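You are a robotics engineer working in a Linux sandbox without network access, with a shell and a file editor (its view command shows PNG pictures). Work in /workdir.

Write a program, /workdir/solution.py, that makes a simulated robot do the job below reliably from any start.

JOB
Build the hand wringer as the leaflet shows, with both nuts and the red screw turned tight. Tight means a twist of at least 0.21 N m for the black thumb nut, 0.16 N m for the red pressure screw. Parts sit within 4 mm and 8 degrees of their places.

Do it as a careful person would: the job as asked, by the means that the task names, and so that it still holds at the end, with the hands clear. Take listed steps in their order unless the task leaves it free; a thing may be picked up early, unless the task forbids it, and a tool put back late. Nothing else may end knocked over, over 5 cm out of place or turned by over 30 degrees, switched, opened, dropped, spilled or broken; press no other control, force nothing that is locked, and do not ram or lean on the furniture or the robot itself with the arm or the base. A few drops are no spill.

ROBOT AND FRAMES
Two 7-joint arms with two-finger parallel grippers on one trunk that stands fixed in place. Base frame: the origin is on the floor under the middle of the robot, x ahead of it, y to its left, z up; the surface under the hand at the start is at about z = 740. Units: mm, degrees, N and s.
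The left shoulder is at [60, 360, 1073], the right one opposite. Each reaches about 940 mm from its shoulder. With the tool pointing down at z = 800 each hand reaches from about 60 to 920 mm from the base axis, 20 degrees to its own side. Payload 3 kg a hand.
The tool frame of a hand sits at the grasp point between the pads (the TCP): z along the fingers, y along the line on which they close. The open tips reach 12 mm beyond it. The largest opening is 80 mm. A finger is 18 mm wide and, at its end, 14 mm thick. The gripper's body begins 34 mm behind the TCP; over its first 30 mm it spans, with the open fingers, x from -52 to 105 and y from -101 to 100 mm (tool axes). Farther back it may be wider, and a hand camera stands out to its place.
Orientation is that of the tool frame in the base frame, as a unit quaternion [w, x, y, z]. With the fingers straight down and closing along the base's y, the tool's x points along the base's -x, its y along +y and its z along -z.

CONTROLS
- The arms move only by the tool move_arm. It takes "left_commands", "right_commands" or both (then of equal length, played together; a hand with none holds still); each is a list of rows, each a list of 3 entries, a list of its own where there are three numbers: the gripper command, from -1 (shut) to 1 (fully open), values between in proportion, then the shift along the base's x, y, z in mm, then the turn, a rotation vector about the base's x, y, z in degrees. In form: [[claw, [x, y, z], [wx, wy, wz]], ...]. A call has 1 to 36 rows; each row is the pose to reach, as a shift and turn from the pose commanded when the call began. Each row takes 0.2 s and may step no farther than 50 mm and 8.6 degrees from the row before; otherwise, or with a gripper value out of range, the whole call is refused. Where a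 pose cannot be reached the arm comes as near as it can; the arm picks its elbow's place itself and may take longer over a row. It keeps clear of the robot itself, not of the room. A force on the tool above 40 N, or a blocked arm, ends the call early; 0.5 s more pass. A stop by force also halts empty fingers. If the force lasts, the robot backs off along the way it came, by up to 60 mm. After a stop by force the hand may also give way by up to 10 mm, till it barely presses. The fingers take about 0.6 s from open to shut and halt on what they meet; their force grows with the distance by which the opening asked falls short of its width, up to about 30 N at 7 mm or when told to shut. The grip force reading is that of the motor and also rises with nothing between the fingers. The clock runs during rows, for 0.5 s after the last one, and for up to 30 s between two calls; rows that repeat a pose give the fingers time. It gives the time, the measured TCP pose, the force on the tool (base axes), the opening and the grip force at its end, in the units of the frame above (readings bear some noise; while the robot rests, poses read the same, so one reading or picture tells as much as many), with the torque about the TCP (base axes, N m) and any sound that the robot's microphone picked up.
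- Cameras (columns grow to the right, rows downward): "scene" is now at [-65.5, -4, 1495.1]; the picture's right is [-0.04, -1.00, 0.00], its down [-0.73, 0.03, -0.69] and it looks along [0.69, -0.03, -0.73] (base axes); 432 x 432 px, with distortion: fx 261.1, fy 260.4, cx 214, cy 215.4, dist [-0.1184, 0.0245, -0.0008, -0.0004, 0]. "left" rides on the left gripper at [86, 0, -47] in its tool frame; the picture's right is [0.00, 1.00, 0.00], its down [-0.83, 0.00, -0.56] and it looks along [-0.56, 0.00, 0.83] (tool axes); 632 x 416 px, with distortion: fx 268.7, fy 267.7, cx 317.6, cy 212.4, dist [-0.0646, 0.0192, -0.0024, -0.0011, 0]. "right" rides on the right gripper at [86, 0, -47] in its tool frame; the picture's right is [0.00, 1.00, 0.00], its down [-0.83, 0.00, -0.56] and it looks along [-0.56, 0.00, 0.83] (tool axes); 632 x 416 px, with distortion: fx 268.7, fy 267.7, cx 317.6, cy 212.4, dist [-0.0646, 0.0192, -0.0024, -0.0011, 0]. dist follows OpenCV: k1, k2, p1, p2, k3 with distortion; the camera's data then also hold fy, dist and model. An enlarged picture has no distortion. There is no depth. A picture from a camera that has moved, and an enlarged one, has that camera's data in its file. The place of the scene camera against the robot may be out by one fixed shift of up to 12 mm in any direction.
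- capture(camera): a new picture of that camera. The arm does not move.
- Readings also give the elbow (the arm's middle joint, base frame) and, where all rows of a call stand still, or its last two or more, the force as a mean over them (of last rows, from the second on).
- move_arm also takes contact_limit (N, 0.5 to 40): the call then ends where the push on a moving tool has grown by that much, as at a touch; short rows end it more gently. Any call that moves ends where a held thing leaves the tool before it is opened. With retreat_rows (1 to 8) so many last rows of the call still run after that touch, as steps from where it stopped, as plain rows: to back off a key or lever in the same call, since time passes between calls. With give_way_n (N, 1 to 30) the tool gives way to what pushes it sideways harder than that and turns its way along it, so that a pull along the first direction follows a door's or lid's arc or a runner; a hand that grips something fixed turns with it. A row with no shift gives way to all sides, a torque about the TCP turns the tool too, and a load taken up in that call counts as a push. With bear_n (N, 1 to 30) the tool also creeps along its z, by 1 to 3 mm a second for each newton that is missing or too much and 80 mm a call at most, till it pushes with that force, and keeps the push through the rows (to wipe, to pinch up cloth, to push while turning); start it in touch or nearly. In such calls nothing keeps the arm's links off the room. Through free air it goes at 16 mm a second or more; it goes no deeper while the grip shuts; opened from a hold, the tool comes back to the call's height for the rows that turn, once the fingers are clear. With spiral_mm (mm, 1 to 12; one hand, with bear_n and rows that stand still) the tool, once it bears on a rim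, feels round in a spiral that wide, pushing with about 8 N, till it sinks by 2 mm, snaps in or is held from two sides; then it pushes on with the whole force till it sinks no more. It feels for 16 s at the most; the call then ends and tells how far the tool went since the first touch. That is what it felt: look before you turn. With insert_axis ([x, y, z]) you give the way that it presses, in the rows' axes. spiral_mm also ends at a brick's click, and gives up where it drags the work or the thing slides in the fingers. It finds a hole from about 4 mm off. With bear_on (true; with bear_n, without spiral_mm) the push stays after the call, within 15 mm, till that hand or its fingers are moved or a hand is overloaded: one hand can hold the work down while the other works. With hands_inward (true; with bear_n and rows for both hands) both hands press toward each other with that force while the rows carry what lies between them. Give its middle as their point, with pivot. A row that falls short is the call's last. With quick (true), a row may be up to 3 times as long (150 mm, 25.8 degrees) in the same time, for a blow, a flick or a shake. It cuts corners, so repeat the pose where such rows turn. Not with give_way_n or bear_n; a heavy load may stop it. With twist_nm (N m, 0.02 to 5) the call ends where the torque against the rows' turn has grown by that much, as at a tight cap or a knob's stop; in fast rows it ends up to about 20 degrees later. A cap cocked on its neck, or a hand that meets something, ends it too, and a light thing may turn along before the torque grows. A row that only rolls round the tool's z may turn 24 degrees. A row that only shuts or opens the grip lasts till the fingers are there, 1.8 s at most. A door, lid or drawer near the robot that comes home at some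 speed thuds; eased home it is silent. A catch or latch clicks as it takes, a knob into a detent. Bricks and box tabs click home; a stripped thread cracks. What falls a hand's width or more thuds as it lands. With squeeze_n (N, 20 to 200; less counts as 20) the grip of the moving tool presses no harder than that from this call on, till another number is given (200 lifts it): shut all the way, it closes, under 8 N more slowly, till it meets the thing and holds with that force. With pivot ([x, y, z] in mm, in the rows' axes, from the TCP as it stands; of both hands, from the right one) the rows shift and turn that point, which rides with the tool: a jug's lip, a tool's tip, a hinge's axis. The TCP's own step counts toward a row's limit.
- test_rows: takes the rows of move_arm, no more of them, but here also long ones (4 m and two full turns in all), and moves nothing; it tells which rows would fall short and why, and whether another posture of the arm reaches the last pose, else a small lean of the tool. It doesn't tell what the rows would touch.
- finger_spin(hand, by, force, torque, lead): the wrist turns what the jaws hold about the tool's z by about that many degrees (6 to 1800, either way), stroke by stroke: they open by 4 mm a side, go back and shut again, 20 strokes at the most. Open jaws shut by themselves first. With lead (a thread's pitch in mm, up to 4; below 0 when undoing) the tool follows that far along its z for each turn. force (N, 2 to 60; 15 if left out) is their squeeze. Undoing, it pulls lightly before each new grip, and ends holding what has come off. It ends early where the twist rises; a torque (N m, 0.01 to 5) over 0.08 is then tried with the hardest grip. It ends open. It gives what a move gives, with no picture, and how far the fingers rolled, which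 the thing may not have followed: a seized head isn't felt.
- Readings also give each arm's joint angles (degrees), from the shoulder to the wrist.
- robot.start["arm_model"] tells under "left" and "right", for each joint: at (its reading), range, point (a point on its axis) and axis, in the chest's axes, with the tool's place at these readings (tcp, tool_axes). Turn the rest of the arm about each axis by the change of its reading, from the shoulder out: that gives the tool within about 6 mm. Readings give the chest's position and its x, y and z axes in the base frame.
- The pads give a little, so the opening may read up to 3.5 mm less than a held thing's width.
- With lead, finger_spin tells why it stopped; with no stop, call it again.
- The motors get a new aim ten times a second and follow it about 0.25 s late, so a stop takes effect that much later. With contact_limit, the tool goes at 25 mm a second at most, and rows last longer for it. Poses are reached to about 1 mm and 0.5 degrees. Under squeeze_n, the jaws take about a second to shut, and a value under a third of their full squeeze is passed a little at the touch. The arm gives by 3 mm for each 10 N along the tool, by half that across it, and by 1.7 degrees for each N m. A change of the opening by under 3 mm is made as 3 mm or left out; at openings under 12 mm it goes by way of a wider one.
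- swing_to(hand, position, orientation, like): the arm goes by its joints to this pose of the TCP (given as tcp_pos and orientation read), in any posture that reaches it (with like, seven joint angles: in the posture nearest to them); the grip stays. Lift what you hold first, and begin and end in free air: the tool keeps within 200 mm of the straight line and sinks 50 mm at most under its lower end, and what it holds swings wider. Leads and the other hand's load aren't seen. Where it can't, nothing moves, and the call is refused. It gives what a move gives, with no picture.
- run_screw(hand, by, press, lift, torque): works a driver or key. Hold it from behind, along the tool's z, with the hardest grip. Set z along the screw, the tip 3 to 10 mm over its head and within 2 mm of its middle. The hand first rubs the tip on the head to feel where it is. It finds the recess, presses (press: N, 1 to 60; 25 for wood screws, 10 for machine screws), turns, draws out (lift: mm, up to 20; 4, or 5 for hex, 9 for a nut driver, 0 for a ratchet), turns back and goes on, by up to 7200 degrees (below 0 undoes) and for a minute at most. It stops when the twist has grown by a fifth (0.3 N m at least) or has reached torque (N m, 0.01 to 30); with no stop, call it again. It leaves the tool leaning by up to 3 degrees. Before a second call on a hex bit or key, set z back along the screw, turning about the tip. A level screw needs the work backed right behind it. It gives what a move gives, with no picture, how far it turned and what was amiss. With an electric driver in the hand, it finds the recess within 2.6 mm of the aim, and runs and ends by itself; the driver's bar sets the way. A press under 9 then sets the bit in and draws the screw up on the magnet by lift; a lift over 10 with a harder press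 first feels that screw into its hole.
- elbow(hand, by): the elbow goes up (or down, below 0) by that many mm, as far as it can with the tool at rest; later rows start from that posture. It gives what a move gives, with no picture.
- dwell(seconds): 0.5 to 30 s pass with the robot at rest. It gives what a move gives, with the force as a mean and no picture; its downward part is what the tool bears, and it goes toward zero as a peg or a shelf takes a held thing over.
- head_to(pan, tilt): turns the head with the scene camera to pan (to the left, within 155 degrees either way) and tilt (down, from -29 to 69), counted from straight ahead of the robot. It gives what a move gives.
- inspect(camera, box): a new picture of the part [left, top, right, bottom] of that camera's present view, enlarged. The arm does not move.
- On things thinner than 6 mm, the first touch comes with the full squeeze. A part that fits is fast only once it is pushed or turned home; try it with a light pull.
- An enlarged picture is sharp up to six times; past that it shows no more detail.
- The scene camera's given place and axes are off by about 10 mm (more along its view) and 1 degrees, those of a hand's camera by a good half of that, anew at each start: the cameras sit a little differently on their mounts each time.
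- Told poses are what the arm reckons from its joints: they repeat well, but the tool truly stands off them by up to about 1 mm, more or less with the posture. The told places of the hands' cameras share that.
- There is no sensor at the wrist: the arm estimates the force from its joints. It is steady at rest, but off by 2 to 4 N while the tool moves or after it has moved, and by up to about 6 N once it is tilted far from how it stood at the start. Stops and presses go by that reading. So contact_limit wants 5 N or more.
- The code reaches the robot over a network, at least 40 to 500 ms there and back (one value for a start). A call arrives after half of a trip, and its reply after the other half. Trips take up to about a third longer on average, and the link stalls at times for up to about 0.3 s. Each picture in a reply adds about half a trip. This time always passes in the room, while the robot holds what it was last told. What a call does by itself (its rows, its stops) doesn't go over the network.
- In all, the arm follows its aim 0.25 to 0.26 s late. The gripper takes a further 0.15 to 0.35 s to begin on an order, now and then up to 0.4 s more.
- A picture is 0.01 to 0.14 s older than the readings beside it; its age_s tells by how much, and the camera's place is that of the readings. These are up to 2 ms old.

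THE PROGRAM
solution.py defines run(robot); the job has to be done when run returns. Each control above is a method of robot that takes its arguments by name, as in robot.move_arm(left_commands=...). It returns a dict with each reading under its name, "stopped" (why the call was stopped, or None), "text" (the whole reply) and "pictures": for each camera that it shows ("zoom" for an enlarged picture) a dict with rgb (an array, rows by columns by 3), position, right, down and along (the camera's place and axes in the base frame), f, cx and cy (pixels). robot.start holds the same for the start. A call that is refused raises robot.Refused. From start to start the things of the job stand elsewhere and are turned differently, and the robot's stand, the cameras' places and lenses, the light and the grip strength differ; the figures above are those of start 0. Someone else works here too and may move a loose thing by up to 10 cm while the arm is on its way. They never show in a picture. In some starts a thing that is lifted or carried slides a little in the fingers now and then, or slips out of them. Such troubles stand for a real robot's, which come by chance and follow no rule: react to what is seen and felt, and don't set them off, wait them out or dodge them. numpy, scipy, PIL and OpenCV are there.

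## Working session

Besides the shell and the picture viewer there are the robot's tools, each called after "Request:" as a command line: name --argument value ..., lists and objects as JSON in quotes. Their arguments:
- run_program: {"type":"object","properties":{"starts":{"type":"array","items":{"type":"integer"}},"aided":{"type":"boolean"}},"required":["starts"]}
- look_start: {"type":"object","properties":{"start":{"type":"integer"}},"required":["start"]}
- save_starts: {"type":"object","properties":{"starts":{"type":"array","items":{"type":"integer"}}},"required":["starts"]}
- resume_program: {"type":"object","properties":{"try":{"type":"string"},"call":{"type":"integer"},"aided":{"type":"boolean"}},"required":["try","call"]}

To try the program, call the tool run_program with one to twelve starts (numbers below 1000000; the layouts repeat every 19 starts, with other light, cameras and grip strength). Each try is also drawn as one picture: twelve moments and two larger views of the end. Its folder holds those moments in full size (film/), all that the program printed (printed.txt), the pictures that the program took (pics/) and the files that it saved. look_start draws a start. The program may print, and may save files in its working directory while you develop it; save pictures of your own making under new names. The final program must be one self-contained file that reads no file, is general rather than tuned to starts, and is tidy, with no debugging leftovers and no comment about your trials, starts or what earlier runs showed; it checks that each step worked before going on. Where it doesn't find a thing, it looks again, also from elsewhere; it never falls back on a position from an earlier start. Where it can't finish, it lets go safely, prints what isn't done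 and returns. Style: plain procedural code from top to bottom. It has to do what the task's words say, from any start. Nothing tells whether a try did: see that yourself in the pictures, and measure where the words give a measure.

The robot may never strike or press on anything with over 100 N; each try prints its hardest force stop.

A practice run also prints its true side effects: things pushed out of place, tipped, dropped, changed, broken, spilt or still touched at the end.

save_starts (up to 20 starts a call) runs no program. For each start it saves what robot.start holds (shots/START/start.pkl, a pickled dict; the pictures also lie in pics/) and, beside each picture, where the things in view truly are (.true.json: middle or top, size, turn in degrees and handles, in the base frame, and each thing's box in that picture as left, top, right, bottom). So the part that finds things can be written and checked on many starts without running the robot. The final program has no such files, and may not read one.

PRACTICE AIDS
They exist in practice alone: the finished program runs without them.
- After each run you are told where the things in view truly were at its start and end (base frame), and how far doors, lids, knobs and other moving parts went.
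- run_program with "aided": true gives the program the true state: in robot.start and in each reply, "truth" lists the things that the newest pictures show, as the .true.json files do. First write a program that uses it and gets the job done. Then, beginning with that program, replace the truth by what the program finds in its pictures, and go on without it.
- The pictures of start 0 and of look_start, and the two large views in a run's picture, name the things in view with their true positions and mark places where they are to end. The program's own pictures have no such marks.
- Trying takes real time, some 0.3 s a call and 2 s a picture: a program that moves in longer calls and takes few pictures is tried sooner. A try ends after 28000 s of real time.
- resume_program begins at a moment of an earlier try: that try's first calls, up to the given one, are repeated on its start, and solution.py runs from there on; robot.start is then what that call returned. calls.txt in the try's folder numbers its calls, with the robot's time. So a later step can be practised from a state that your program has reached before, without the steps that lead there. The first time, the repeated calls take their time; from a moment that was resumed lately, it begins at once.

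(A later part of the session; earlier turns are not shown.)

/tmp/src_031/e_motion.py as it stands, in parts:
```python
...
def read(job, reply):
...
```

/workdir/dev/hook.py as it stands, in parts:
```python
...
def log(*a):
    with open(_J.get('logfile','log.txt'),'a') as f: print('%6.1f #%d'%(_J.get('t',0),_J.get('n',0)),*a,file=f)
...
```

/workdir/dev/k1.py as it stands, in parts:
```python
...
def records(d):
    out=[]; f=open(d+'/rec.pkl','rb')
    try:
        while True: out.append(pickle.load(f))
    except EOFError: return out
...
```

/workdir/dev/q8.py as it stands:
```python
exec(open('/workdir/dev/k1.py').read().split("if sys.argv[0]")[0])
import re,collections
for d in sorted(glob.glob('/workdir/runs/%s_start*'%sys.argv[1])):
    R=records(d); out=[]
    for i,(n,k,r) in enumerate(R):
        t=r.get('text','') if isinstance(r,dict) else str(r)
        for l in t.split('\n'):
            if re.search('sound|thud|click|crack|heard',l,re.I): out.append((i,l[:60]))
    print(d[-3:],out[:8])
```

Request:
run_program --starts '[324,325,326,327,328,329,330,331,332,333,334,335]'

```text
start 324: the program ran to its end; ended at 1811 s after 781 calls; force stops 0; side effects: none; picture: runs/032_start324/film.png
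truly, at the start (base frame, mm): drip gutter middle [425.0, -435.0, 761.0], turned 0.0 degrees; crank roller middle [344.0, -22.0, 765.0], turned -90.0 degrees; plain roller middle [425.0, 226.0, 770.0], turned 0.0 degrees; bearing block middle [650.0, 445.0, 758.0], turned 3.0 degrees; red spring middle [600.0, 280.0, 761.0], turned -90.0 degrees; apron board middle [420.0, 315.0, 759.0], turned 0.0 degrees; bearing block middle [600.0, 340.0, 764.0], turned -90.0 degrees; red spring middle [600.0, 225.0, 761.0], turned -90.0 degrees; apron board middle [420.0, 397.0, 759.0], turned 0.0 degrees; black pressure beam middle [425.0, -260.0, 761.0], turned 0.0 degrees; green top bar middle [425.0, -342.0, 766.0], turned 0.0 degrees; black thumb nut middle [600.0, -280.0, 756.0], turned -90.0 degrees; black thumb nut middle [611.0, -211.0, 756.0], turned -98.0 degrees; red pressure screw middle [595.0, -430.0, 784.0], turned -90.0 degrees; screw holder middle [595.0, -430.0, 769.0], turned -90.0 degrees; wringer frame middle [515.0, 0.0, 860.0], turned -90.0 degrees
truly, at the end (base frame, mm): drip gutter middle [515.0, 0.0, 772.0], turned 90.0 degrees; crank roller middle [517.0, -38.0, 805.0], turned -90.0 degrees; plain roller middle [514.0, 0.0, 869.0], turned 90.0 degrees; bearing block middle [515.0, 128.0, 889.0], turned -90.0 degrees; red spring middle [516.0, -128.0, 906.0], turned -72.0 degrees; apron board middle [453.0, 0.0, 838.0], turned -90.0 degrees; bearing block middle [515.0, -128.0, 889.0], turned -90.0 degrees; red spring middle [517.0, 128.0, 906.0], turned -143.0 degrees; apron board middle [576.0, 0.0, 838.0], turned -90.0 degrees; black pressure beam middle [515.0, -1.0, 925.0], turned 90.0 degrees; green top bar middle [514.0, -1.0, 956.0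], turned 90.0 degrees; black thumb nut middle [493.0, -128.0, 968.0], turned 110.0 degrees; black thumb nut middle [537.0, 128.0, 968.0], turned 123.0 degrees; red pressure screw middle [514.0, -1.0, 964.0], turned -77.0 degrees; screw holder middle [595.0, -430.0, 769.0], turned -90.0 degrees
The wringer is built.

start 325: the program ran to its end; ended at 1787 s after 844 calls; force stops 0; side effects: none; picture: runs/032_start325/film.png
truly, at the start (base frame, mm): drip gutter middle [425.0, -485.0, 761.0], turned 0.0 degrees; crank roller middle [344.0, -72.0, 765.0], turned -90.0 degrees; plain roller middle [425.0, 176.0, 770.0], turned 0.0 degrees; bearing block middle [600.0, 350.0, 764.0], turned -90.0 degrees; red spring middle [600.0, 230.0, 761.0], turned -90.0 degrees; apron board middle [420.0, 265.0, 759.0], turned 0.0 degrees; bearing block middle [600.0, 290.0, 764.0], turned -90.0 degrees; red spring middle [600.0, 175.0, 761.0], turned -90.0 degrees; apron board middle [420.0, 347.0, 759.0], turned 0.0 degrees; black pressure beam middle [425.0, -310.0, 761.0], turned 0.0 degrees; green top bar middle [425.0, -392.0, 766.0], turned 0.0 degrees; black thumb nut middle [600.0, -330.0, 756.0], turned -90.0 degrees; black thumb nut middle [615.0, -423.0, 756.0], turned -128.0 degrees; red pressure screw middle [595.0, -480.0, 784.0], turned -90.0 degrees; wringer frame middle [515.0, -50.0, 860.0], turned -90.0 degrees; blue work board middle [450.0, -70.0, 747.0], turned -90.0 degrees
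truly, at the end (base frame, mm): drip gutter middle [514.0, -50.0, 772.0], turned 90.0 degrees; crank roller middle [515.0, -88.0, 805.0], turned -90.0 degrees; plain roller middle [515.0, -50.0, 869.0], turned 90.0 degrees; bearing block middle [515.0, -178.0, 889.0], turned -90.0 degrees; red spring middle [515.0, -178.0, 906.0], turned -75.0 degrees; apron board middle [452.0, -50.0, 838.0], turned -90.0 degrees; bearing block middle [515.0, 78.0, 889.0], turned 90.0 degrees; red spring middle [516.0, 78.0, 906.0], turned -122.0 degrees; apron board middle [576.0, -49.0, 838.0], turned -90.0 degrees; black pressure beam middle [514.0, -49.0, 925.0], turned 90.0 degrees; green top bar middle [515.0, -50.0, 956.0], turned 90.0 degrees; black thumb nut middle [492.0, -178.0, 968.0], turned -29.0 degrees; black thumb nut middle [537.0, 78.0, 968.0], turned 10.0 degrees; red pressure screw middle [515.0, -50.0, 964.0], turned 2.0 degrees; screw holder middle [595.0, -480.0, 769.0], turned -90.0 degrees
The wringer is built.

start 326: the program ran to its end; ended at 2373 s after 993 calls; force stops 0; side effects: none; picture: runs/032_start326/film.png
truly, at the start (base frame, mm): drip gutter middle [525.0, -435.0, 761.0], turned 0.0 degrees; crank roller middle [444.0, -22.0, 765.0], turned -90.0 degrees; plain roller middle [525.0, 226.0, 770.0], turned 0.0 degrees; bearing block middle [700.0, 400.0, 764.0], turned -90.0 degrees; red spring middle [700.0, 280.0, 761.0], turned -90.0 degrees; apron board middle [520.0, 315.0, 759.0], turned 0.0 degrees; bearing block middle [700.0, 340.0, 764.0], turned -90.0 degrees; red spring middle [700.0, 225.0, 761.0], turned -90.0 degrees; apron board middle [520.0, 397.0, 759.0], turned 0.0 degrees; black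 pressure beam middle [525.0, -260.0, 761.0], turned 0.0 degrees; green top bar middle [525.0, -342.0, 766.0], turned 0.0 degrees; black thumb nut middle [702.0, -206.0, 756.0], turned -15.0 degrees; black thumb nut middle [700.0, -340.0, 756.0], turned -90.0 degrees; red pressure screw middle [695.0, -430.0, 784.0], turned -90.0 degrees; wringer frame middle [615.0, 0.0, 860.0], turned -90.0 degrees; blue work board middle [550.0, -20.0, 747.0], turned -90.0 degrees
truly, at the end (base frame, mm): drip gutter middle [615.0, 0.0, 772.0], turned 90.0 degrees; crank roller middle [615.0, -37.0, 805.0], turned -90.0 degrees; plain roller middle [616.0, 0.0, 869.0], turned -90.0 degrees; bearing block middle [615.0, -128.0, 890.0], turned -90.0 degrees; red spring middle [614.0, 129.0, 907.0], turned 96.0 degrees; apron board middle [676.0, 0.0, 838.0], turned -90.0 degrees; bearing block middle [615.0, 128.0, 890.0], turned 90.0 degrees; red spring middle [614.0, -127.0, 907.0], turned -20.0 degrees; apron board middle [552.0, 1.0, 838.0], turned -90.0 degrees; black pressure beam middle [615.0, 0.0, 925.0], turned 90.0 degrees; green top bar middle [615.0, -1.0, 956.0], turned 90.0 degrees; black thumb nut middle [592.0, -128.0, 968.0], turned 102.0 degrees; black thumb nut middle [637.0, 128.0, 968.0], turned 58.0 degrees; red pressure screw middle [615.0, -1.0, 964.0], turned -27.0 degrees; screw holder middle [695.0, -430.0, 769.0], turned -90.0 degrees
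The wringer is built.

start 327: the program ran to its end; ended at 1858 s after 885 calls; force stops 0; side effects: none; picture: runs/032_start327/film.png
truly, at the start (base frame, mm): drip gutter middle [380.0, -481.0, 761.0], turned 177.0 degrees; crank roller middle [394.0, -72.0, 765.0], turned -90.0 degrees; plain roller middle [475.0, 176.0, 770.0], turned 0.0 degrees; bearing block middle [650.0, 350.0, 764.0], turned -90.0 degrees; red spring middle [650.0, 230.0, 761.0], turned -90.0 degrees; apron board middle [470.0, 265.0, 759.0], turned 0.0 degrees; bearing block middle [650.0, 290.0, 764.0], turned -90.0 degrees; red spring middle [650.0, 175.0, 761.0], turned -90.0 degrees; apron board middle [470.0, 347.0, 759.0], turned 0.0 degrees; black pressure beam middle [475.0, -310.0, 761.0], turned 0.0 degrees; green top bar middle [475.0, -392.0, 766.0], turned 0.0 degrees; black thumb nut middle [651.0, -285.0, 756.0], turned -55.0 degrees; black thumb nut middle [650.0, -390.0, 756.0], turned -90.0 degrees; red pressure screw middle [658.0, -512.0, 780.0], turned -146.0 degrees; screw holder middle [645.0, -480.0, 769.0], turned -90.0 degrees; wringer frame middle [565.0, -50.0, 860.0], turned -90.0 degrees
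truly, at the end (base frame, mm): drip gutter middle [565.0, -49.0, 772.0], turned -90.0 degrees; crank roller middle [565.0, -88.0, 805.0], turned -90.0 degrees; plain roller middle [566.0, -50.0, 869.0], turned -90.0 degrees; bearing block middle [565.0, -178.0, 890.0], turned -90.0 degrees; red spring middle [565.0, 78.0, 907.0], turned 107.0 degrees; apron board middle [627.0, -50.0, 838.0], turned -90.0 degrees; bearing block middle [565.0, 78.0, 890.0], turned 90.0 degrees; red spring middle [565.0, -178.0, 907.0], turned 58.0 degrees; apron board middle [503.0, -49.0, 838.0], turned -90.0 degrees; black pressure beam middle [564.0, -50.0, 925.0], turned 90.0 degrees; green top bar middle [565.0, -50.0, 956.0], turned 90.0 degrees; black thumb nut middle [543.0, -178.0, 968.0], turned -10.0 degrees; black thumb nut middle [587.0, 78.0, 968.0], turned -52.0 degrees; red pressure screw middle [565.0, -50.0, 964.0], turned -75.0 degrees; screw holder middle [645.0, -480.0, 769.0], turned -90.0 degrees
The wringer is built.

start 328: the program ran to its end; ended at 1913 s after 844 calls; force stops 1, the hardest at 40 N; side effects: none; picture: runs/032_start328/film.png
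truly, at the start (base frame, mm): drip gutter middle [425.0, -435.0, 761.0], turned 0.0 degrees; crank roller middle [344.0, -22.0, 765.0], turned -90.0 degrees; plain roller middle [425.0, 226.0, 770.0], turned 0.0 degrees; bearing block middle [600.0, 400.0, 764.0], turned -90.0 degrees; red spring middle [600.0, 280.0, 761.0], turned -90.0 degrees; apron board middle [420.0, 315.0, 759.0], turned 0.0 degrees; bearing block middle [600.0, 340.0, 764.0], turned -90.0 degrees; red spring middle [600.0, 225.0, 761.0], turned -90.0 degrees; apron board middle [420.0, 397.0, 759.0], turned 0.0 degrees; black pressure beam middle [425.0, -260.0, 761.0], turned 0.0 degrees; green top bar middle [425.0, -342.0, 766.0], turned 0.0 degrees; black thumb nut middle [598.0, -246.0, 756.0], turned 92.0 degrees; black thumb nut middle [600.0, -340.0, 756.0], turned -90.0 degrees; red pressure screw middle [582.0, -486.0, 775.0], turned -175.0 degrees; screw holder middle [595.0, -430.0, 769.0], turned -90.0 degrees; wringer leaflet middle [808.0, -367.0, 873.0], turned -94.0 degrees
truly, at the end (base frame, mm): drip gutter middle [515.0, -1.0, 772.0], turned 90.0 degrees; crank roller middle [516.0, -38.0, 805.0], turned -90.0 degrees; plain roller middle [516.0, 0.0, 869.0], turned 90.0 degrees; bearing block middle [516.0, 128.0, 889.0], turned 90.0 degrees; red spring middle [516.0, 128.0, 907.0], turned 103.0 degrees; apron board middle [453.0, 0.0, 838.0], turned -90.0 degrees; bearing block middle [516.0, -128.0, 889.0], turned -90.0 degrees; red spring middle [515.0, -128.0, 906.0], turned 36.0 degrees; apron board middle [577.0, 0.0, 838.0], turned -90.0 degrees; black pressure beam middle [514.0, 0.0, 925.0], turned 90.0 degrees; green top bar middle [516.0, 0.0,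 956.0], turned 90.0 degrees; black thumb nut middle [493.0, -128.0, 968.0], turned 175.0 degrees; black thumb nut middle [538.0, 128.0, 968.0], turned -44.0 degrees; red pressure screw middle [516.0, 0.0, 964.0], turned -67.0 degrees; screw holder middle [595.0, -430.0, 769.0], turned -90.0 degrees
The wringer is built.

start 329: the program ran to its end; ended at 1825 s after 919 calls; force stops 0; side effects: none; picture: runs/032_start329/film.png
truly, at the start (base frame, mm): drip gutter middle [525.0, -435.0, 761.0], turned 0.0 degrees; crank roller middle [444.0, -22.0, 765.0], turned -90.0 degrees; plain roller middle [525.0, 226.0, 770.0], turned 0.0 degrees; bearing block middle [727.0, 428.0, 764.0], turned 92.0 degrees; red spring middle [700.0, 280.0, 761.0], turned -90.0 degrees; apron board middle [520.0, 315.0, 759.0], turned 0.0 degrees; bearing block middle [700.0, 340.0, 764.0], turned -90.0 degrees; red spring middle [700.0, 225.0, 761.0], turned -90.0 degrees; apron board middle [520.0, 397.0, 759.0], turned 0.0 degrees; black pressure beam middle [525.0, -260.0, 761.0], turned 0.0 degrees; green top bar middle [525.0, -342.0, 766.0], turned 0.0 degrees; black thumb nut middle [695.0, -259.0, 756.0], turned 88.0 degrees; black thumb nut middle [705.0, -370.0, 756.0], turned -14.0 degrees; red pressure screw middle [674.0, -492.0, 769.0], turned -106.0 degrees; wringer frame middle [615.0, 0.0, 860.0], turned -90.0 degrees; screw holder middle [695.0, -430.0, 769.0], turned -90.0 degrees
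truly, at the end (base frame, mm): drip gutter middle [614.0, 0.0, 772.0], turned 91.0 degrees; crank roller middle [616.0, -38.0, 805.0], turned -90.0 degrees; plain roller middle [616.0, 0.0, 869.0], turned 90.0 degrees; bearing block middle [615.0, -128.0, 890.0], turned 90.0 degrees; red spring middle [615.0, -128.0, 907.0], turned -73.0 degrees; apron board middle [553.0, 1.0, 838.0], turned -90.0 degrees; bearing block middle [616.0, 128.0, 890.0], turned 90.0 degrees; red spring middle [616.0, 128.0, 907.0], turned 66.0 degrees; apron board middle [677.0, -1.0, 838.0], turned -90.0 degrees; black pressure beam middle [614.0, 1.0, 925.0], turned 90.0 degrees; green top bar middle [616.0, 0.0, 956.0], turned 90.0 degrees; black thumb nut middle [592.0, -128.0, 968.0], turned -19.0 degrees; black thumb nut middle [637.0, 128.0, 968.0], turned 45.0 degrees; red pressure screw middle [616.0, 0.0, 964.0], turned -27.0 degrees; screw holder middle [695.0, -430.0, 769.0], turned -90.0 degrees
The wringer is built.

start 330: the program ran to its end; ended at 2167 s after 873 calls; force stops 0; side effects: none; picture: runs/032_start330/film.png
truly, at the start (base frame, mm): drip gutter middle [475.0, -385.0, 761.0], turned 0.0 degrees; crank roller middle [394.0, 28.0, 765.0], turned -90.0 degrees; plain roller middle [475.0, 276.0, 770.0], turned 0.0 degrees; bearing block middle [650.0, 450.0, 764.0], turned -90.0 degrees; red spring middle [650.0, 330.0, 761.0], turned -90.0 degrees; apron board middle [470.0, 365.0, 759.0], turned 0.0 degrees; bearing block middle [650.0, 390.0, 764.0], turned -90.0 degrees; red spring middle [650.0, 275.0, 761.0], turned -90.0 degrees; apron board middle [470.0, 447.0, 759.0], turned 0.0 degrees; black pressure beam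 middle [475.0, -210.0, 761.0], turned 0.0 degrees; green top bar middle [475.0, -292.0, 766.0], turned 0.0 degrees; black thumb nut middle [667.0, -216.0, 756.0], turned 8.0 degrees; black thumb nut middle [660.0, -162.0, 756.0], turned 169.0 degrees; red pressure screw middle [628.0, -409.0, 769.0], turned 87.0 degrees; wringer leaflet middle [802.0, -298.0, 873.0], turned -89.0 degrees; screw holder middle [645.0, -380.0, 769.0], turned -90.0 degrees
truly, at the end (base frame, mm): drip gutter middle [564.0, 50.0, 772.0], turned 91.0 degrees; crank roller middle [565.0, 12.0, 805.0], turned -90.0 degrees; plain roller middle [564.0, 50.0, 869.0], turned 90.0 degrees; bearing block middle [565.0, 178.0, 889.0], turned 90.0 degrees; red spring middle [566.0, -79.0, 906.0], turned -91.0 degrees; apron board middle [503.0, 50.0, 838.0], turned -90.0 degrees; bearing block middle [565.0, -78.0, 889.0], turned -90.0 degrees; red spring middle [565.0, 178.0, 906.0], turned 60.0 degrees; apron board middle [627.0, 51.0, 838.0], turned -90.0 degrees; black pressure beam middle [564.0, 50.0, 925.0], turned 90.0 degrees; green top bar middle [564.0, 49.0, 956.0], turned 90.0 degrees; black thumb nut middle [543.0, -78.0, 968.0], turned 178.0 degrees; black thumb nut middle [588.0, 178.0, 968.0], turned 83.0 degrees; red pressure screw middle [564.0, 49.0, 964.0], turned 31.0 degrees; screw holder middle [645.0, -380.0, 769.0], turned -90.0 degrees
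The wringer is built.

start 331: the program ran to its end; ended at 2392 s after 1032 calls; force stops 0; side effects: none; picture: runs/032_start331/film.png
truly, at the start (base frame, mm): drip gutter middle [425.0, -335.0, 761.0], turned 0.0 degrees; crank roller middle [344.0, 78.0, 765.0], turned -90.0 degrees; plain roller middle [425.0, 326.0, 770.0], turned 0.0 degrees; bearing block middle [614.0, 530.0, 764.0], turned 88.0 degrees; red spring middle [600.0, 380.0, 761.0], turned -90.0 degrees; apron board middle [420.0, 415.0, 759.0], turned 0.0 degrees; bearing block middle [600.0, 440.0, 764.0], turned -90.0 degrees; red spring middle [600.0, 325.0, 761.0], turned -90.0 degrees; apron board middle [420.0, 497.0, 759.0], turned 0.0 degrees; black pressure beam middle [425.0, -160.0, 761.0], turned 0.0 degrees; green top bar middle [425.0, -242.0, 766.0], turned 0.0 degrees; black thumb nut middle [600.0, -180.0, 756.0], turned -90.0 degrees; black thumb nut middle [600.0, -240.0, 756.0], turned -90.0 degrees; red pressure screw middle [587.0, -388.0, 769.0], turned -65.0 degrees; wringer leaflet middle [783.0, -207.0, 873.0], turned -80.0 degrees; screw holder middle [595.0, -330.0, 769.0], turned -90.0 degrees
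truly, at the end (base frame, mm): drip gutter middle [515.0, 100.0, 772.0], turned 90.0 degrees; crank roller middle [516.0, 63.0, 805.0], turned -90.0 degrees; plain roller middle [516.0, 100.0, 869.0], turned 90.0 degrees; bearing block middle [515.0, 228.0, 889.0], turned -90.0 degrees; red spring middle [514.0, -28.0, 906.0], turned -144.0 degrees; apron board middle [577.0, 101.0, 838.0], turned -90.0 degrees; bearing block middle [514.0, -28.0, 889.0], turned -90.0 degrees; red spring middle [515.0, 228.0, 906.0], turned 21.0 degrees; apron board middle [453.0, 101.0, 838.0], turned -90.0 degrees; black pressure beam middle [514.0, 100.0, 925.0], turned -90.0 degrees; green top bar middle [514.0, 100.0, 956.0], turned -90.0 degrees; black thumb nut middle [537.0, 228.0, 968.0], turned -34.0 degrees; black thumb nut middle [492.0, -28.0, 968.0], turned -15.0 degrees; red pressure screw middle [514.0, 100.0, 964.0], turned 176.0 degrees; screw holder middle [595.0, -330.0, 769.0], turned -90.0 degrees
The wringer is built.

start 332: the program ran to its end; ended at 1914 s after 909 calls; force stops 0; side effects: none; picture: runs/032_start332/film.png
truly, at the start (base frame, mm): drip gutter middle [475.0, -385.0, 761.0], turned 0.0 degrees; crank roller middle [394.0, 28.0, 765.0], turned -90.0 degrees; plain roller middle [475.0, 276.0, 770.0], turned 0.0 degrees; bearing block middle [650.0, 450.0, 764.0], turned -90.0 degrees; red spring middle [623.0, 536.0, 750.0], turned -4.0 degrees; apron board middle [470.0, 365.0, 759.0], turned 0.0 degrees; bearing block middle [650.0, 390.0, 764.0], turned -90.0 degrees; red spring middle [650.0, 275.0, 761.0], turned -90.0 degrees; apron board middle [470.0, 447.0, 759.0], turned 0.0 degrees; black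 pressure beam middle [475.0, -210.0, 761.0], turned 0.0 degrees; green top bar middle [475.0, -292.0, 766.0], turned 0.0 degrees; black thumb nut middle [659.0, -156.0, 756.0], turned 89.0 degrees; black thumb nut middle [650.0, -290.0, 756.0], turned -90.0 degrees; red pressure screw middle [645.0, -380.0, 784.0], turned -90.0 degrees; screw holder middle [645.0, -380.0, 769.0], turned -90.0 degrees; wringer leaflet middle [854.0, -288.0, 873.0], turned -92.0 degrees
truly, at the end (base frame, mm): drip gutter middle [565.0, 50.0, 772.0], turned 90.0 degrees; crank roller middle [565.0, 12.0, 805.0], turned -90.0 degrees; plain roller middle [565.0, 50.0, 869.0], turned 90.0 degrees; bearing block middle [565.0, -78.0, 889.0], turned -90.0 degrees; red spring middle [565.0, 178.0, 906.0], turned 89.0 degrees; apron board middle [503.0, 49.0, 838.0], turned -90.0 degrees; bearing block middle [565.0, 178.0, 889.0], turned 90.0 degrees; red spring middle [564.0, -78.0, 906.0], turned -117.0 degrees; apron board middle [627.0, 50.0, 838.0], turned -90.0 degrees; black pressure beam middle [565.0, 50.0, 925.0], turned 90.0 degrees; green top bar middle [563.0, 50.0, 956.0], turned 90.0 degrees; black thumb nut middle [587.0, 178.0, 968.0], turned -120.0 degrees; black thumb nut middle [542.0, -78.0, 968.0], turned 69.0 degrees; red pressure screw middle [563.0, 50.0, 964.0], turned -46.0 degrees; screw holder middle [645.0, -380.0, 769.0], turned -90.0 degrees
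The wringer is built.

start 333: the program ran to its end; ended at 1352 s after 615 calls; force stops 0; side effects: none; picture: runs/032_start333/film.png
truly, at the start (base frame, mm): drip gutter middle [475.0, -485.0, 761.0], turned 0.0 degrees; crank roller middle [394.0, -72.0, 765.0], turned -90.0 degrees; plain roller middle [475.0, 176.0, 770.0], turned 0.0 degrees; bearing block middle [653.0, 375.0, 764.0], turned -77.0 degrees; red spring middle [650.0, 230.0, 761.0], turned -90.0 degrees; apron board middle [470.0, 265.0, 759.0], turned 0.0 degrees; bearing block middle [650.0, 290.0, 764.0], turned -90.0 degrees; red spring middle [650.0, 175.0, 761.0], turned -90.0 degrees; apron board middle [470.0, 347.0, 759.0], turned 0.0 degrees; black pressure beam middle [422.0, -307.0, 761.0], turned 174.0 degrees; green top bar middle [475.0, -392.0, 766.0], turned 0.0 degrees; black thumb nut middle [657.0, -392.0, 756.0], turned -34.0 degrees; black thumb nut middle [655.0, -283.0, 756.0], turned 93.0 degrees; red pressure screw middle [645.0, -480.0, 784.0], turned -90.0 degrees; wringer frame middle [565.0, -50.0, 860.0], turned -90.0 degrees; screw holder middle [645.0, -480.0, 769.0], turned -90.0 degrees
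truly, at the end (base frame, mm): drip gutter middle [565.0, -50.0, 772.0], turned 90.0 degrees; crank roller middle [561.0, -89.0, 806.0], turned -90.0 degrees; plain roller middle [566.0, -49.0, 869.0], turned -90.0 degrees; bearing block middle [609.0, 223.0, 770.0], turned -172.0 degrees; red spring middle [650.0, 230.0, 761.0], turned -90.0 degrees; apron board middle [503.0, -49.0, 838.0], turned -90.0 degrees; bearing block middle [565.0, -178.0, 889.0], turned -90.0 degrees; red spring middle [650.0, 175.0, 761.0], turned -90.0 degrees; apron board middle [626.0, -50.0, 838.0], turned -90.0 degrees; black pressure beam middle [422.0, -307.0, 761.0], turned 174.0 degrees; green top bar middle [475.0, -392.0, 766.0], turned 0.0 degrees; black thumb nut middle [657.0, -392.0, 756.0], turned -34.0 degrees; black thumb nut middle [655.0, -283.0, 756.0], turned 93.0 degrees; red pressure screw middle [645.0, -480.0, 784.0], turned -90.0 degrees; screw holder middle [645.0, -480.0, 769.0], turned -90.0 degrees
Stopped: the bearing block would not go into its place
Not done: bearing block, red spring, red spring, pressure beam, top bar, thumb nut, thumb nut, pressure screw

start 334: the program ran to its end; ended at 1966 s after 766 calls; force stops 0; side effects: none; picture: runs/032_start334/film.png
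truly, at the start (base frame, mm): drip gutter middle [475.0, -385.0, 761.0], turned 0.0 degrees; crank roller middle [394.0, 28.0, 765.0], turned -90.0 degrees; plain roller middle [475.0, 276.0, 770.0], turned 0.0 degrees; bearing block middle [679.0, 467.0, 764.0], turned -112.0 degrees; red spring middle [650.0, 330.0, 761.0], turned -90.0 degrees; apron board middle [470.0, 365.0, 759.0], turned 0.0 degrees; bearing block middle [650.0, 390.0, 764.0], turned -90.0 degrees; red spring middle [650.0, 275.0, 761.0], turned -90.0 degrees; apron board middle [470.0, 447.0, 759.0], turned 0.0 degrees; black pressure beam middle [475.0, -210.0, 761.0], turned 0.0 degrees; green top bar middle [475.0, -292.0, 766.0], turned 0.0 degrees; black thumb nut middle [653.0, -269.0, 756.0], turned -91.0 degrees; black thumb nut middle [649.0, -315.0, 756.0], turned 174.0 degrees; red pressure screw middle [621.0, -351.0, 769.0], turned 22.0 degrees; wringer frame middle [565.0, 50.0, 860.0], turned -90.0 degrees; wringer leaflet middle [824.0, -250.0, 873.0], turned -91.0 degrees
truly, at the end (base frame, mm): drip gutter middle [564.0, 50.0, 772.0], turned 90.0 degrees; crank roller middle [566.0, 13.0, 805.0], turned -90.0 degrees; plain roller middle [566.0, 50.0, 869.0], turned 90.0 degrees; bearing block middle [565.0, 178.0, 890.0], turned 90.0 degrees; red spring middle [564.0, -78.0, 906.0], turned -81.0 degrees; apron board middle [503.0, 51.0, 838.0], turned -90.0 degrees; bearing block middle [565.0, -78.0, 890.0], turned -89.0 degrees; red spring middle [565.0, 178.0, 907.0], turned 60.0 degrees; apron board middle [627.0, 51.0, 838.0], turned -90.0 degrees; black pressure beam middle [564.0, 50.0, 925.0], turned 90.0 degrees; green top bar middle [565.0, 49.0,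 956.0], turned 90.0 degrees; black thumb nut middle [587.0, 178.0, 968.0], turned -32.0 degrees; black thumb nut middle [542.0, -78.0, 968.0], turned -156.0 degrees; red pressure screw middle [565.0, 49.0, 964.0], turned 1.0 degrees; screw holder middle [645.0, -380.0, 769.0], turned -90.0 degrees
The wringer is built.

start 335: the program ran to its end; ended at 2022 s after 984 calls; force stops 0; side effects: none; picture: runs/032_start335/film.png
truly, at the start (base frame, mm): drip gutter middle [425.0, -485.0, 761.0], turned 0.0 degrees; crank roller middle [344.0, -72.0, 765.0], turned -90.0 degrees; plain roller middle [425.0, 176.0, 770.0], turned 0.0 degrees; bearing block middle [600.0, 350.0, 764.0], turned -90.0 degrees; red spring middle [600.0, 230.0, 761.0], turned -90.0 degrees; apron board middle [420.0, 265.0, 759.0], turned 0.0 degrees; bearing block middle [600.0, 290.0, 764.0], turned -90.0 degrees; red spring middle [600.0, 175.0, 761.0], turned -90.0 degrees; apron board middle [420.0, 347.0, 759.0], turned 0.0 degrees; black pressure beam middle [425.0, -310.0, 761.0], turned 0.0 degrees; green top bar middle [425.0, -392.0, 766.0], turned 0.0 degrees; black thumb nut middle [603.0, -275.0, 756.0], turned -9.0 degrees; black thumb nut middle [607.0, -418.0, 756.0], turned 175.0 degrees; red pressure screw middle [595.0, -480.0, 784.0], turned -90.0 degrees; wringer frame middle [515.0, -50.0, 860.0], turned -90.0 degrees; blue work board middle [450.0, -70.0, 747.0], turned -90.0 degrees
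truly, at the end (base frame, mm): drip gutter middle [515.0, -50.0, 772.0], turned 90.0 degrees; crank roller middle [516.0, -88.0, 805.0], turned -90.0 degrees; plain roller middle [514.0, -50.0, 869.0], turned 90.0 degrees; bearing block middle [516.0, -178.0, 890.0], turned -90.0 degrees; red spring middle [516.0, -178.0, 906.0], turned -82.0 degrees; apron board middle [577.0, -50.0, 838.0], turned -90.0 degrees; bearing block middle [516.0, 78.0, 889.0], turned 90.0 degrees; red spring middle [516.0, 78.0, 906.0], turned -120.0 degrees; apron board middle [452.0, -50.0, 838.0], turned -90.0 degrees; black pressure beam middle [515.0, -50.0, 925.0], turned 90.0 degrees; green top bar middle [515.0, -50.0, 956.0], turned 90.0 degrees; black thumb nut middle [493.0, -178.0, 968.0], turned -169.0 degrees; black thumb nut middle [537.0, 78.0, 968.0], turned -118.0 degrees; red pressure screw middle [515.0, -50.0, 964.0], turned 1.0 degrees; screw holder middle [595.0, -480.0, 769.0], turned -90.0 degrees
The wringer is built.
```

```bash
cd /workdir; dev/S 032; dev/F 032_start333 | awk '/DONE bearing/{f=1} f' | cut -c1-165 | head -64
```

```text
324: gu|ro|c-0.1 bo|bo|ro|bl|bl|sp|MF sp|be|ba|T4:0.54 nu|T4:0.34 nu|c-4.3 T3:0.26 sc| t1811
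325: gu|ro|c-11.8 bo|bo|ro|bl|bl|sp|sp|be|ba|T4:0.63 nu|T4:0.48 nu|g g g c-1.7 T3:0.29 sc| t1786
326: GF gu|ro|c11.8 bo|bo|GF SLIP TF SLIP TF IF ro|bl|bl|N SLIP TF PD N PD sp|sp|SLIP TF IF be|ba|T4:0.39 nu|PD T4:0.55 nu|g c-0.3 T3:0.3 sc| t2373
327: GF gu|ro|c-3.7 bo|bo|SLIP TF ro|SLIP TF IF bl|bl|sp|sp|be|ba|T4:0.37 nu|T4:0.33 nu|g g g c-1.7 T3:1.09 sc| t1857
328: gu|SLIP TF ro|c-11.1 bo|bo|ro|bl|bl|sp|sp|be|ba|T4:0.51 nu|T4:0.33 nu|g g g c-0.6 N PD T2:1.11 sc| t1912
329: gu|GF ro|c-11.1 bo|bo|ro|bl|bl|sp|N PD sp|be|ba|T4:0.27 nu|IF PD T4:0.37 nu|g c-0.4 N PD T3:0.45 sc| t1825
330: gu|ro|c-10.7 bo|bo|SW ro|bl|bl|sp|N PD sp|be|ba|N N PD T4:0.43 nu|T7:0.32 nu|g c0.1 N PD T3:0.28 sc| t2167
331: gu|ro|c-12.0 bo|SW bo|ro|SLIP TF IF bl|SLIP TF N PD bl|sp|N PD sp|SLIP TF GF be|SLIP TF IF ba|T4:0.27 nu|T4:0.31 nu|g g c-1.4 N PD SLIP TF T3:0.56 sc| t2391
332: gu|ro|c-4.2 bo|bo|ro|bl|bl|N PD sp|N SLIP TF PD N SLIP TF N PD SW sp|be|ba|T4:0.29 nu|T4:0.19 nu|g c-0.6 T3:0.27 sc| t1913
333: gu|ro|c11.5 bo|bo|SLIP TF SW SLIP TF IF ro|SLIP TF IF bl|SLIP TF IF N GF N GF N GF N GF N GF N GF N GF N GF N GF N GF N GF  t1351
334: gu|ro|c-11.2 bo|bo|ro|bl|bl|sp|N PD sp|be|ba|T4:0.15 nu|T4:0.36 nu|g c-1.7 N PD T3:0.32 sc| t1966
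335: gu|ro|c11.7 bo|bo|ro|bl|bl|GF LF sp|sp|be|ba|T4:0.38 nu|IF PD T4:0.42 nu|g c-0.8 T3:0.28 sc| t2021
 879.4 #430 DONE bearing block [0.2 1.1]
 896.4 #438 look bearing block True [88.2 425.4 1.2 -0.1 -0. -167.] 0.66 2.5
 896.4 #438 plan bearing block left 5.8 w 13.4 27.4 pick [89.2 425.6 23.2 -0.9 7.5 13.] put [-0.9 127. 168.9 -11.8 0. 179.6] 0.4
 910.0 #442 grasp True 13.0 [87.4 425.3 1.2 -0.1 -0. -166.8] 0.83
 917.6 #444 move_arm left [603.6, 208.2, 981.0] F [-0.3, 1.1, 0.0] o 0.0 r20 held thing left the tool
 917.6 #444 TRAVEL FAILED left [564.02 77.36 1030.23 -179.57 -0.06 -11.84] [603.6 208.2 981. 131.64 120.91 0.89]
 917.6 #444 insert False 0.0
 954.9 #463 stock 11.6 [('bearing b', [45.0, 258.0, 23.0]), ('red sprin', [84.0, 280.0, 0.0]), ('red sprin', [84.0, 226.0, 0.0]), ('pressure ', [-142.0, -258.0, 5.0]
 982.7 #469 look bearing block True [45.2 257.3 22.2 -74.4 65.9 74.5] 0.79 1.8
 982.7 #469 plan bearing block None 0.4
 982.7 #469 plan bearing block left 14.7 w 13.4 21.4 pick [43.4 271.7 26.5 -21.7 -24.5 -80.9] put [-110. 295.8 22.8 29.7 29.7 -86.4] 3.0
 997.8 #474 move_arm left [608.7, 222.2, 806.1] F [0.2, 0.2, 2.5] o 21.4 r12 touch
1000.9 #476 grasp False 21.4 [45.5 257.4 22.2 -74.7 65.7 74.7] 0.84
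1011.6 #482 look bearing block True [45.3 257.4 22.5 -74.7 65.7 74.7] 0.7 2.4
1011.6 #482 plan bearing block None 0.4
1011.6 #482 plan bearing block left 18.2 w 13.4 21.4 pick [43.3 272.8 26. -38. 33.5 91.9] put [-107.3 298.5 23.5 30. -8. 147.3] 3.3
1031.6 #487 move_arm left [608.0, 223.6, 806.1] F [0.6, 2.1, 3.2] o 20.8 r11 touch
1034.7 #489 grasp False 20.8 [44.9 257.2 22.5 -74.8 65.6 74.8] 0.49
1048.2 #496 look bearing block True [45.2 257.4 22.1 -74.8 65.6 74.8] 0.73 2.4
1048.2 #496 plan bearing block None 0.4
1048.2 #496 plan bearing block left 19.4 w 13.4 21.4 pick [43.5 270.6 27. -10.8 -12.3 -81.9] put [-104.9 300. 21.9 -0. 53. -0.1] 3.1
1061.0 #499 move_arm left [608.6, 221.3, 805.2] F [0.7, 1.5, 0.4] o 21.1 r12 touch
1064.1 #501 grasp False 21.1 [45.2 257.5 22.1 -74.7 65.7 74.7] 0.88
1074.5 #507 look bearing block True [45.5 257.4 22.4 -74.7 65.7 74.7] 0.7 2.6
1074.5 #507 plan bearing block None 0.4
1074.5 #507 plan bearing block left 23.2 w 13.4 21.4 pick [43.5 272.8 25.9 -38. 33.5 91.8] put [-107.3 298.5 23.5 30. -8. 147.3] 3.4
1094.8 #512 move_arm left [608.0, 223.2, 806.1] F [-0.4, 0.9, 2.6] o 20.8 r12 touch
1097.9 #514 grasp False 20.8 [44.9 256.9 22.4 -74.8 65.6 74.8] 0.53
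1111.7 #521 look bearing block True [45.1 257.4 22.3 -74.7 65.7 74.7] 0.73 2.5
1111.7 #521 plan bearing block None 0.3
1111.7 #521 plan bearing block left 23.2 w 13.4 21.4 pick [43.2 271.8 26.6 -21.6 -24.6 -80.5] put [-110. 295.8 22.8 29.7 29.7 -86.4] 3.1
1126.8 #525 move_arm left [608.8, 222.6, 806.1] F [0.1, -0.2, 2.2] o 21.1 r12 touch
1129.9 #527 grasp False 21.1 [45.7 257.2 22.3 -74.8 65.6 74.8] 0.87
1140.9 #533 look bearing block True [45.4 257.4 22.2 -74.8 65.6 74.8] 0.81 1.5
1140.9 #533 plan bearing block None 0.4
1140.9 #533 plan bearing block left 24.9 w 13.4 21.4 pick [43.7 270.6 27.1 -12.8 11.2 96.9] put [-111.7 300. 25.5 -0. 15. -0.] 3.3
1159.7 #538 move_arm left [608.0, 220.9, 805.2] F [0.0, 1.2, 1.6] o 21.4 r13 touch
1162.8 #540 grasp False 21.4 [44.8 257.2 22.2 -74.9 65.5 74.9] 0.83
1176.0 #547 look bearing block True [45.2 257.3 22.1 -75. 65.5 75.] 0.72 2.6
1176.0 #547 plan bearing block None 0.4
1176.0 #547 plan bearing block left 27.8 w 13.4 21.4 pick [43.5 270.5 26.9 -10.8 -12.3 -81.7] put [-104.9 300. 21.9 -0. 53. -0.1] 3.6
1191.0 #551 move_arm left [608.6, 220.5, 805.3] F [0.3, 0.1, 2.3] o 21.7 r13 touch
1194.1 #553 grasp False 21.7 [45.5 257. 22.1 -74.9 65.5 74.9] 0.89
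1205.0 #559 look bearing block True [45.6 257.4 22.2 -74.8 65.6 74.8] 0.82 1.4
1205.0 #559 plan bearing block None 0.4
1205.0 #559 plan bearing block left 28.5 w 13.4 27.4 pick [43.2 276.1 26.2 -50.6 44.4 87.6] put [-107.3 298.5 23.6 23.5 -6.2 148.3] 3.2
1233.0 #569 grasp False 27.3 [44.9 256.8 22.2 -75. 65.5 75.] 0.89
1247.8 #576 look bearing block True [45.3 257.6 22.2 -74.7 65.7 74.8] 0.7 2.4
1247.8 #576 plan bearing block None 0.3
1247.8 #576 plan bearing block left 30.1 w 13.4 21.4 pick [43.5 270.8 27. -12.7 11.2 96.8] put [-111.7 300. 25.5 -0. 15. -0.] 3.0
1267.3 #581 move_arm left [608.5, 221.7, 805.3] F [0.8, 0.8, 2.0] o 21.7 r12 touch
1270.4 #583 grasp False 21.7 [44.8 257.3 22.2 -75. 65.5 75.] 0.8
1283.4 #590 look bearing block True [45.3 257.6 22.3 -74.8 65.6 74.8] 0.7 2.5
1283.4 #590 plan bearing block None 0.4
1283.4 #590 plan bearing block left 31.6 w 13.4 21.4 pick [43.4 272. 26.6 -21.6 -24.6 -80.5] put [-110. 295.8 22.8 29.7 29.7 -86.4] 3.4
1298.6 #594 move_arm left [609.5, 221.9, 806.1] F [0.0, 1.7, 1.4] o 21.7 r12 touch
1301.8 #596 grasp False 21.7 [45.6 257.1 22.3 -74.8 65.6 74.8] 0.85
1313.0 #602 look bearing block True [45.6 257.6 22.3 -74.7 65.7 74.7] 0.82 1.6
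1313.0 #602 plan bearing block None 0.4
1313.0 #602 plan bearing block left 33.7 w 13.4 27.4 pick [43.2 276.4 26.2 -50.4 44.4 87.4] put [-107.3 298.5 23.6 23.5 -6.2 148.3] 3.5
1341.7 #612 grasp False 27.3 [45. 257.2 22.3 -74.9 65.5 74.9] 0.89
1351.4 #615 end cpu 330.114360951
```

```bash
cd /workdir && cat > dev/q11.py <<'E'
exec(open('/workdir/dev/k1.py').read().split("if sys.argv[0]")[0])
import re
for d in sorted(glob.glob('/workdir/runs/%s_start*'%sys.argv[1])):
    R=records(d); L=open(d+'/log.txt').read().split('\n'); out=[]; stop=False
    for l in L:
        if 'finger_spin' in l: out=['S' if 'twist' in l else 's']
        if ' borne ' in l:
            n=int(l.split('#')[1].split()[0]); h='left' if 'left_commands' in R[n][1] else 'right'
            seq=[R[n-1][2][h+'_moment'][2]]; k=n-2
            while R[k][1][h+'_commands'][-1][0]<-0.99: seq.append(R[k][2][h+'_moment'][2]); k-=1
            out.append(' '.join('%d'%round(100*v) for v in seq[::-1]))
        if 'tighten' in l: print(d[-3:],'screw' if R[n-2][2][h+'_opening']>33 else 'nut',round(R[n-2][2][h+'_grip_force']),' | '.join(out))
E
python3 dev/q11.py 032 | sort -k2,2 -s; python3 dev/q8.py 032 | grep -i -c crack; dev/F 032_start328 | grep -B3 "passed its" | cut -c1-170
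```

```text
324 nut 39 S | -4 18 38 9 | 13 17 26 27 42 50 -4
324 nut 39 S | 2 50 14 | 11 45 11
325 nut 40 S | 8 24 13 15 7 21 25 27 30 -15 | 12 35 55 -8
325 nut 40 S | -7 15 15 32 -3 | -17 30 -18
326 nut 42 S | -9 6 8 29 -8 | 1 22 5 -4 24 40 1
326 nut 43 S | -2 -12 21 9 32 -10 | 2 21 15 4 23 42 -13
327 nut 42 S | 4 24 38 -2 | 0 27 35 -2
327 nut 42 S | 8 31 39 -8 | -23 28 -5
328 nut 42 S | 33 38 29 23 37 43 57 66 20 | 9 65 14
328 nut 42 S | 1 57 20 | 4 45 12
329 nut 22 S | 13 38 25 14 -2 -4 24 34 44 2 | -17 30 3
329 nut 22 S | -18 19 -9 | -1 -3 23 29 20 30 -7
330 nut 23 S | -6 -5 0 -13 0 14 25 -13 | 11 27 -1 5 4 22 41 -2
330 nut 23 S | -7 8 -2 1 3 23 -4 | -25 9 -11 | -9 17 8 -12 -18 13 30 -2
331 nut 30 S | 14 37 19 13 25 22 4 19 56 15 | 19 46 41 56 29
331 nut 30 S | 6 5 15 24 39 9 | -1 18 10 12 30 -1
332 nut 28 S | 4 20 29 35 9 | 1 14 15 41 12
332 nut 27 S | 18 8 31 47 48 6 | 25 24 24 1 38 49 23 28 9 -10
334 nut 32 S | -4 15 -6 17 -1 34 -7 | -13 21 6
334 nut 32 S | -11 1 17 46 3 | -17 9 20 -16
335 nut 27 S | -19 3 6 23 2 | 0 8 7 26 29 -9
335 nut 27 S | -19 23 -11 | 1 30 34 -8
324 screw 39 s | 11 17 17 25 18 24 37 14 | 16 45 19
325 screw 40 S | -2 30 -3 | -4 25 -4
326 screw 43 S | -8 25 -10 | -6 26 -4
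327 screw 42 S | -2 19 23 -14 | 4 97 -12
328 screw 42 S | 16 40 41 128 17
329 screw 22 S | -5 26 -9 | -15 30 -15
330 screw 23 S | -8 22 -4 | -23 15 -13
331 screw 29 S | 10 44 19 | 14 24 29 59 3
332 screw 28 S | 4 37 8 | -2 26 0
334 screw 32 S | -19 13 -15 | -16 25 -7
335 screw 27 S | -8 28 -3 | -14 16 -12
0
 247.5 #122 stock 26.9 [('crank rol', [-150.0, 15.0, 21.0]), ('apron boa', [-95.0, 397.0, 6.0]), ('apron boa', [-95.0, 315.0, 7.0]), ('plain rol', [-90.0, 226.0, 21.0]), 
 288.1 #128 look crank roller True [-151.1 14.9 20.9 -0.1 84. -0.1] 0.79 1.4
 288.1 #128 plan crank roller left 2.7 w 42 56 pick [-151.1 14.9 23.9 -0. -0.1 -90.] put [-0.2 0. 80.8 3.1 -3.1 -90.] 0.3
 307.1 #136 move_arm left [364.6, 14.1, 772.0] F [0.5, 0.5, 1.3] o 41.4 r1 force on the tool passed its limit at 40 N (the readings are from after the stop)
```

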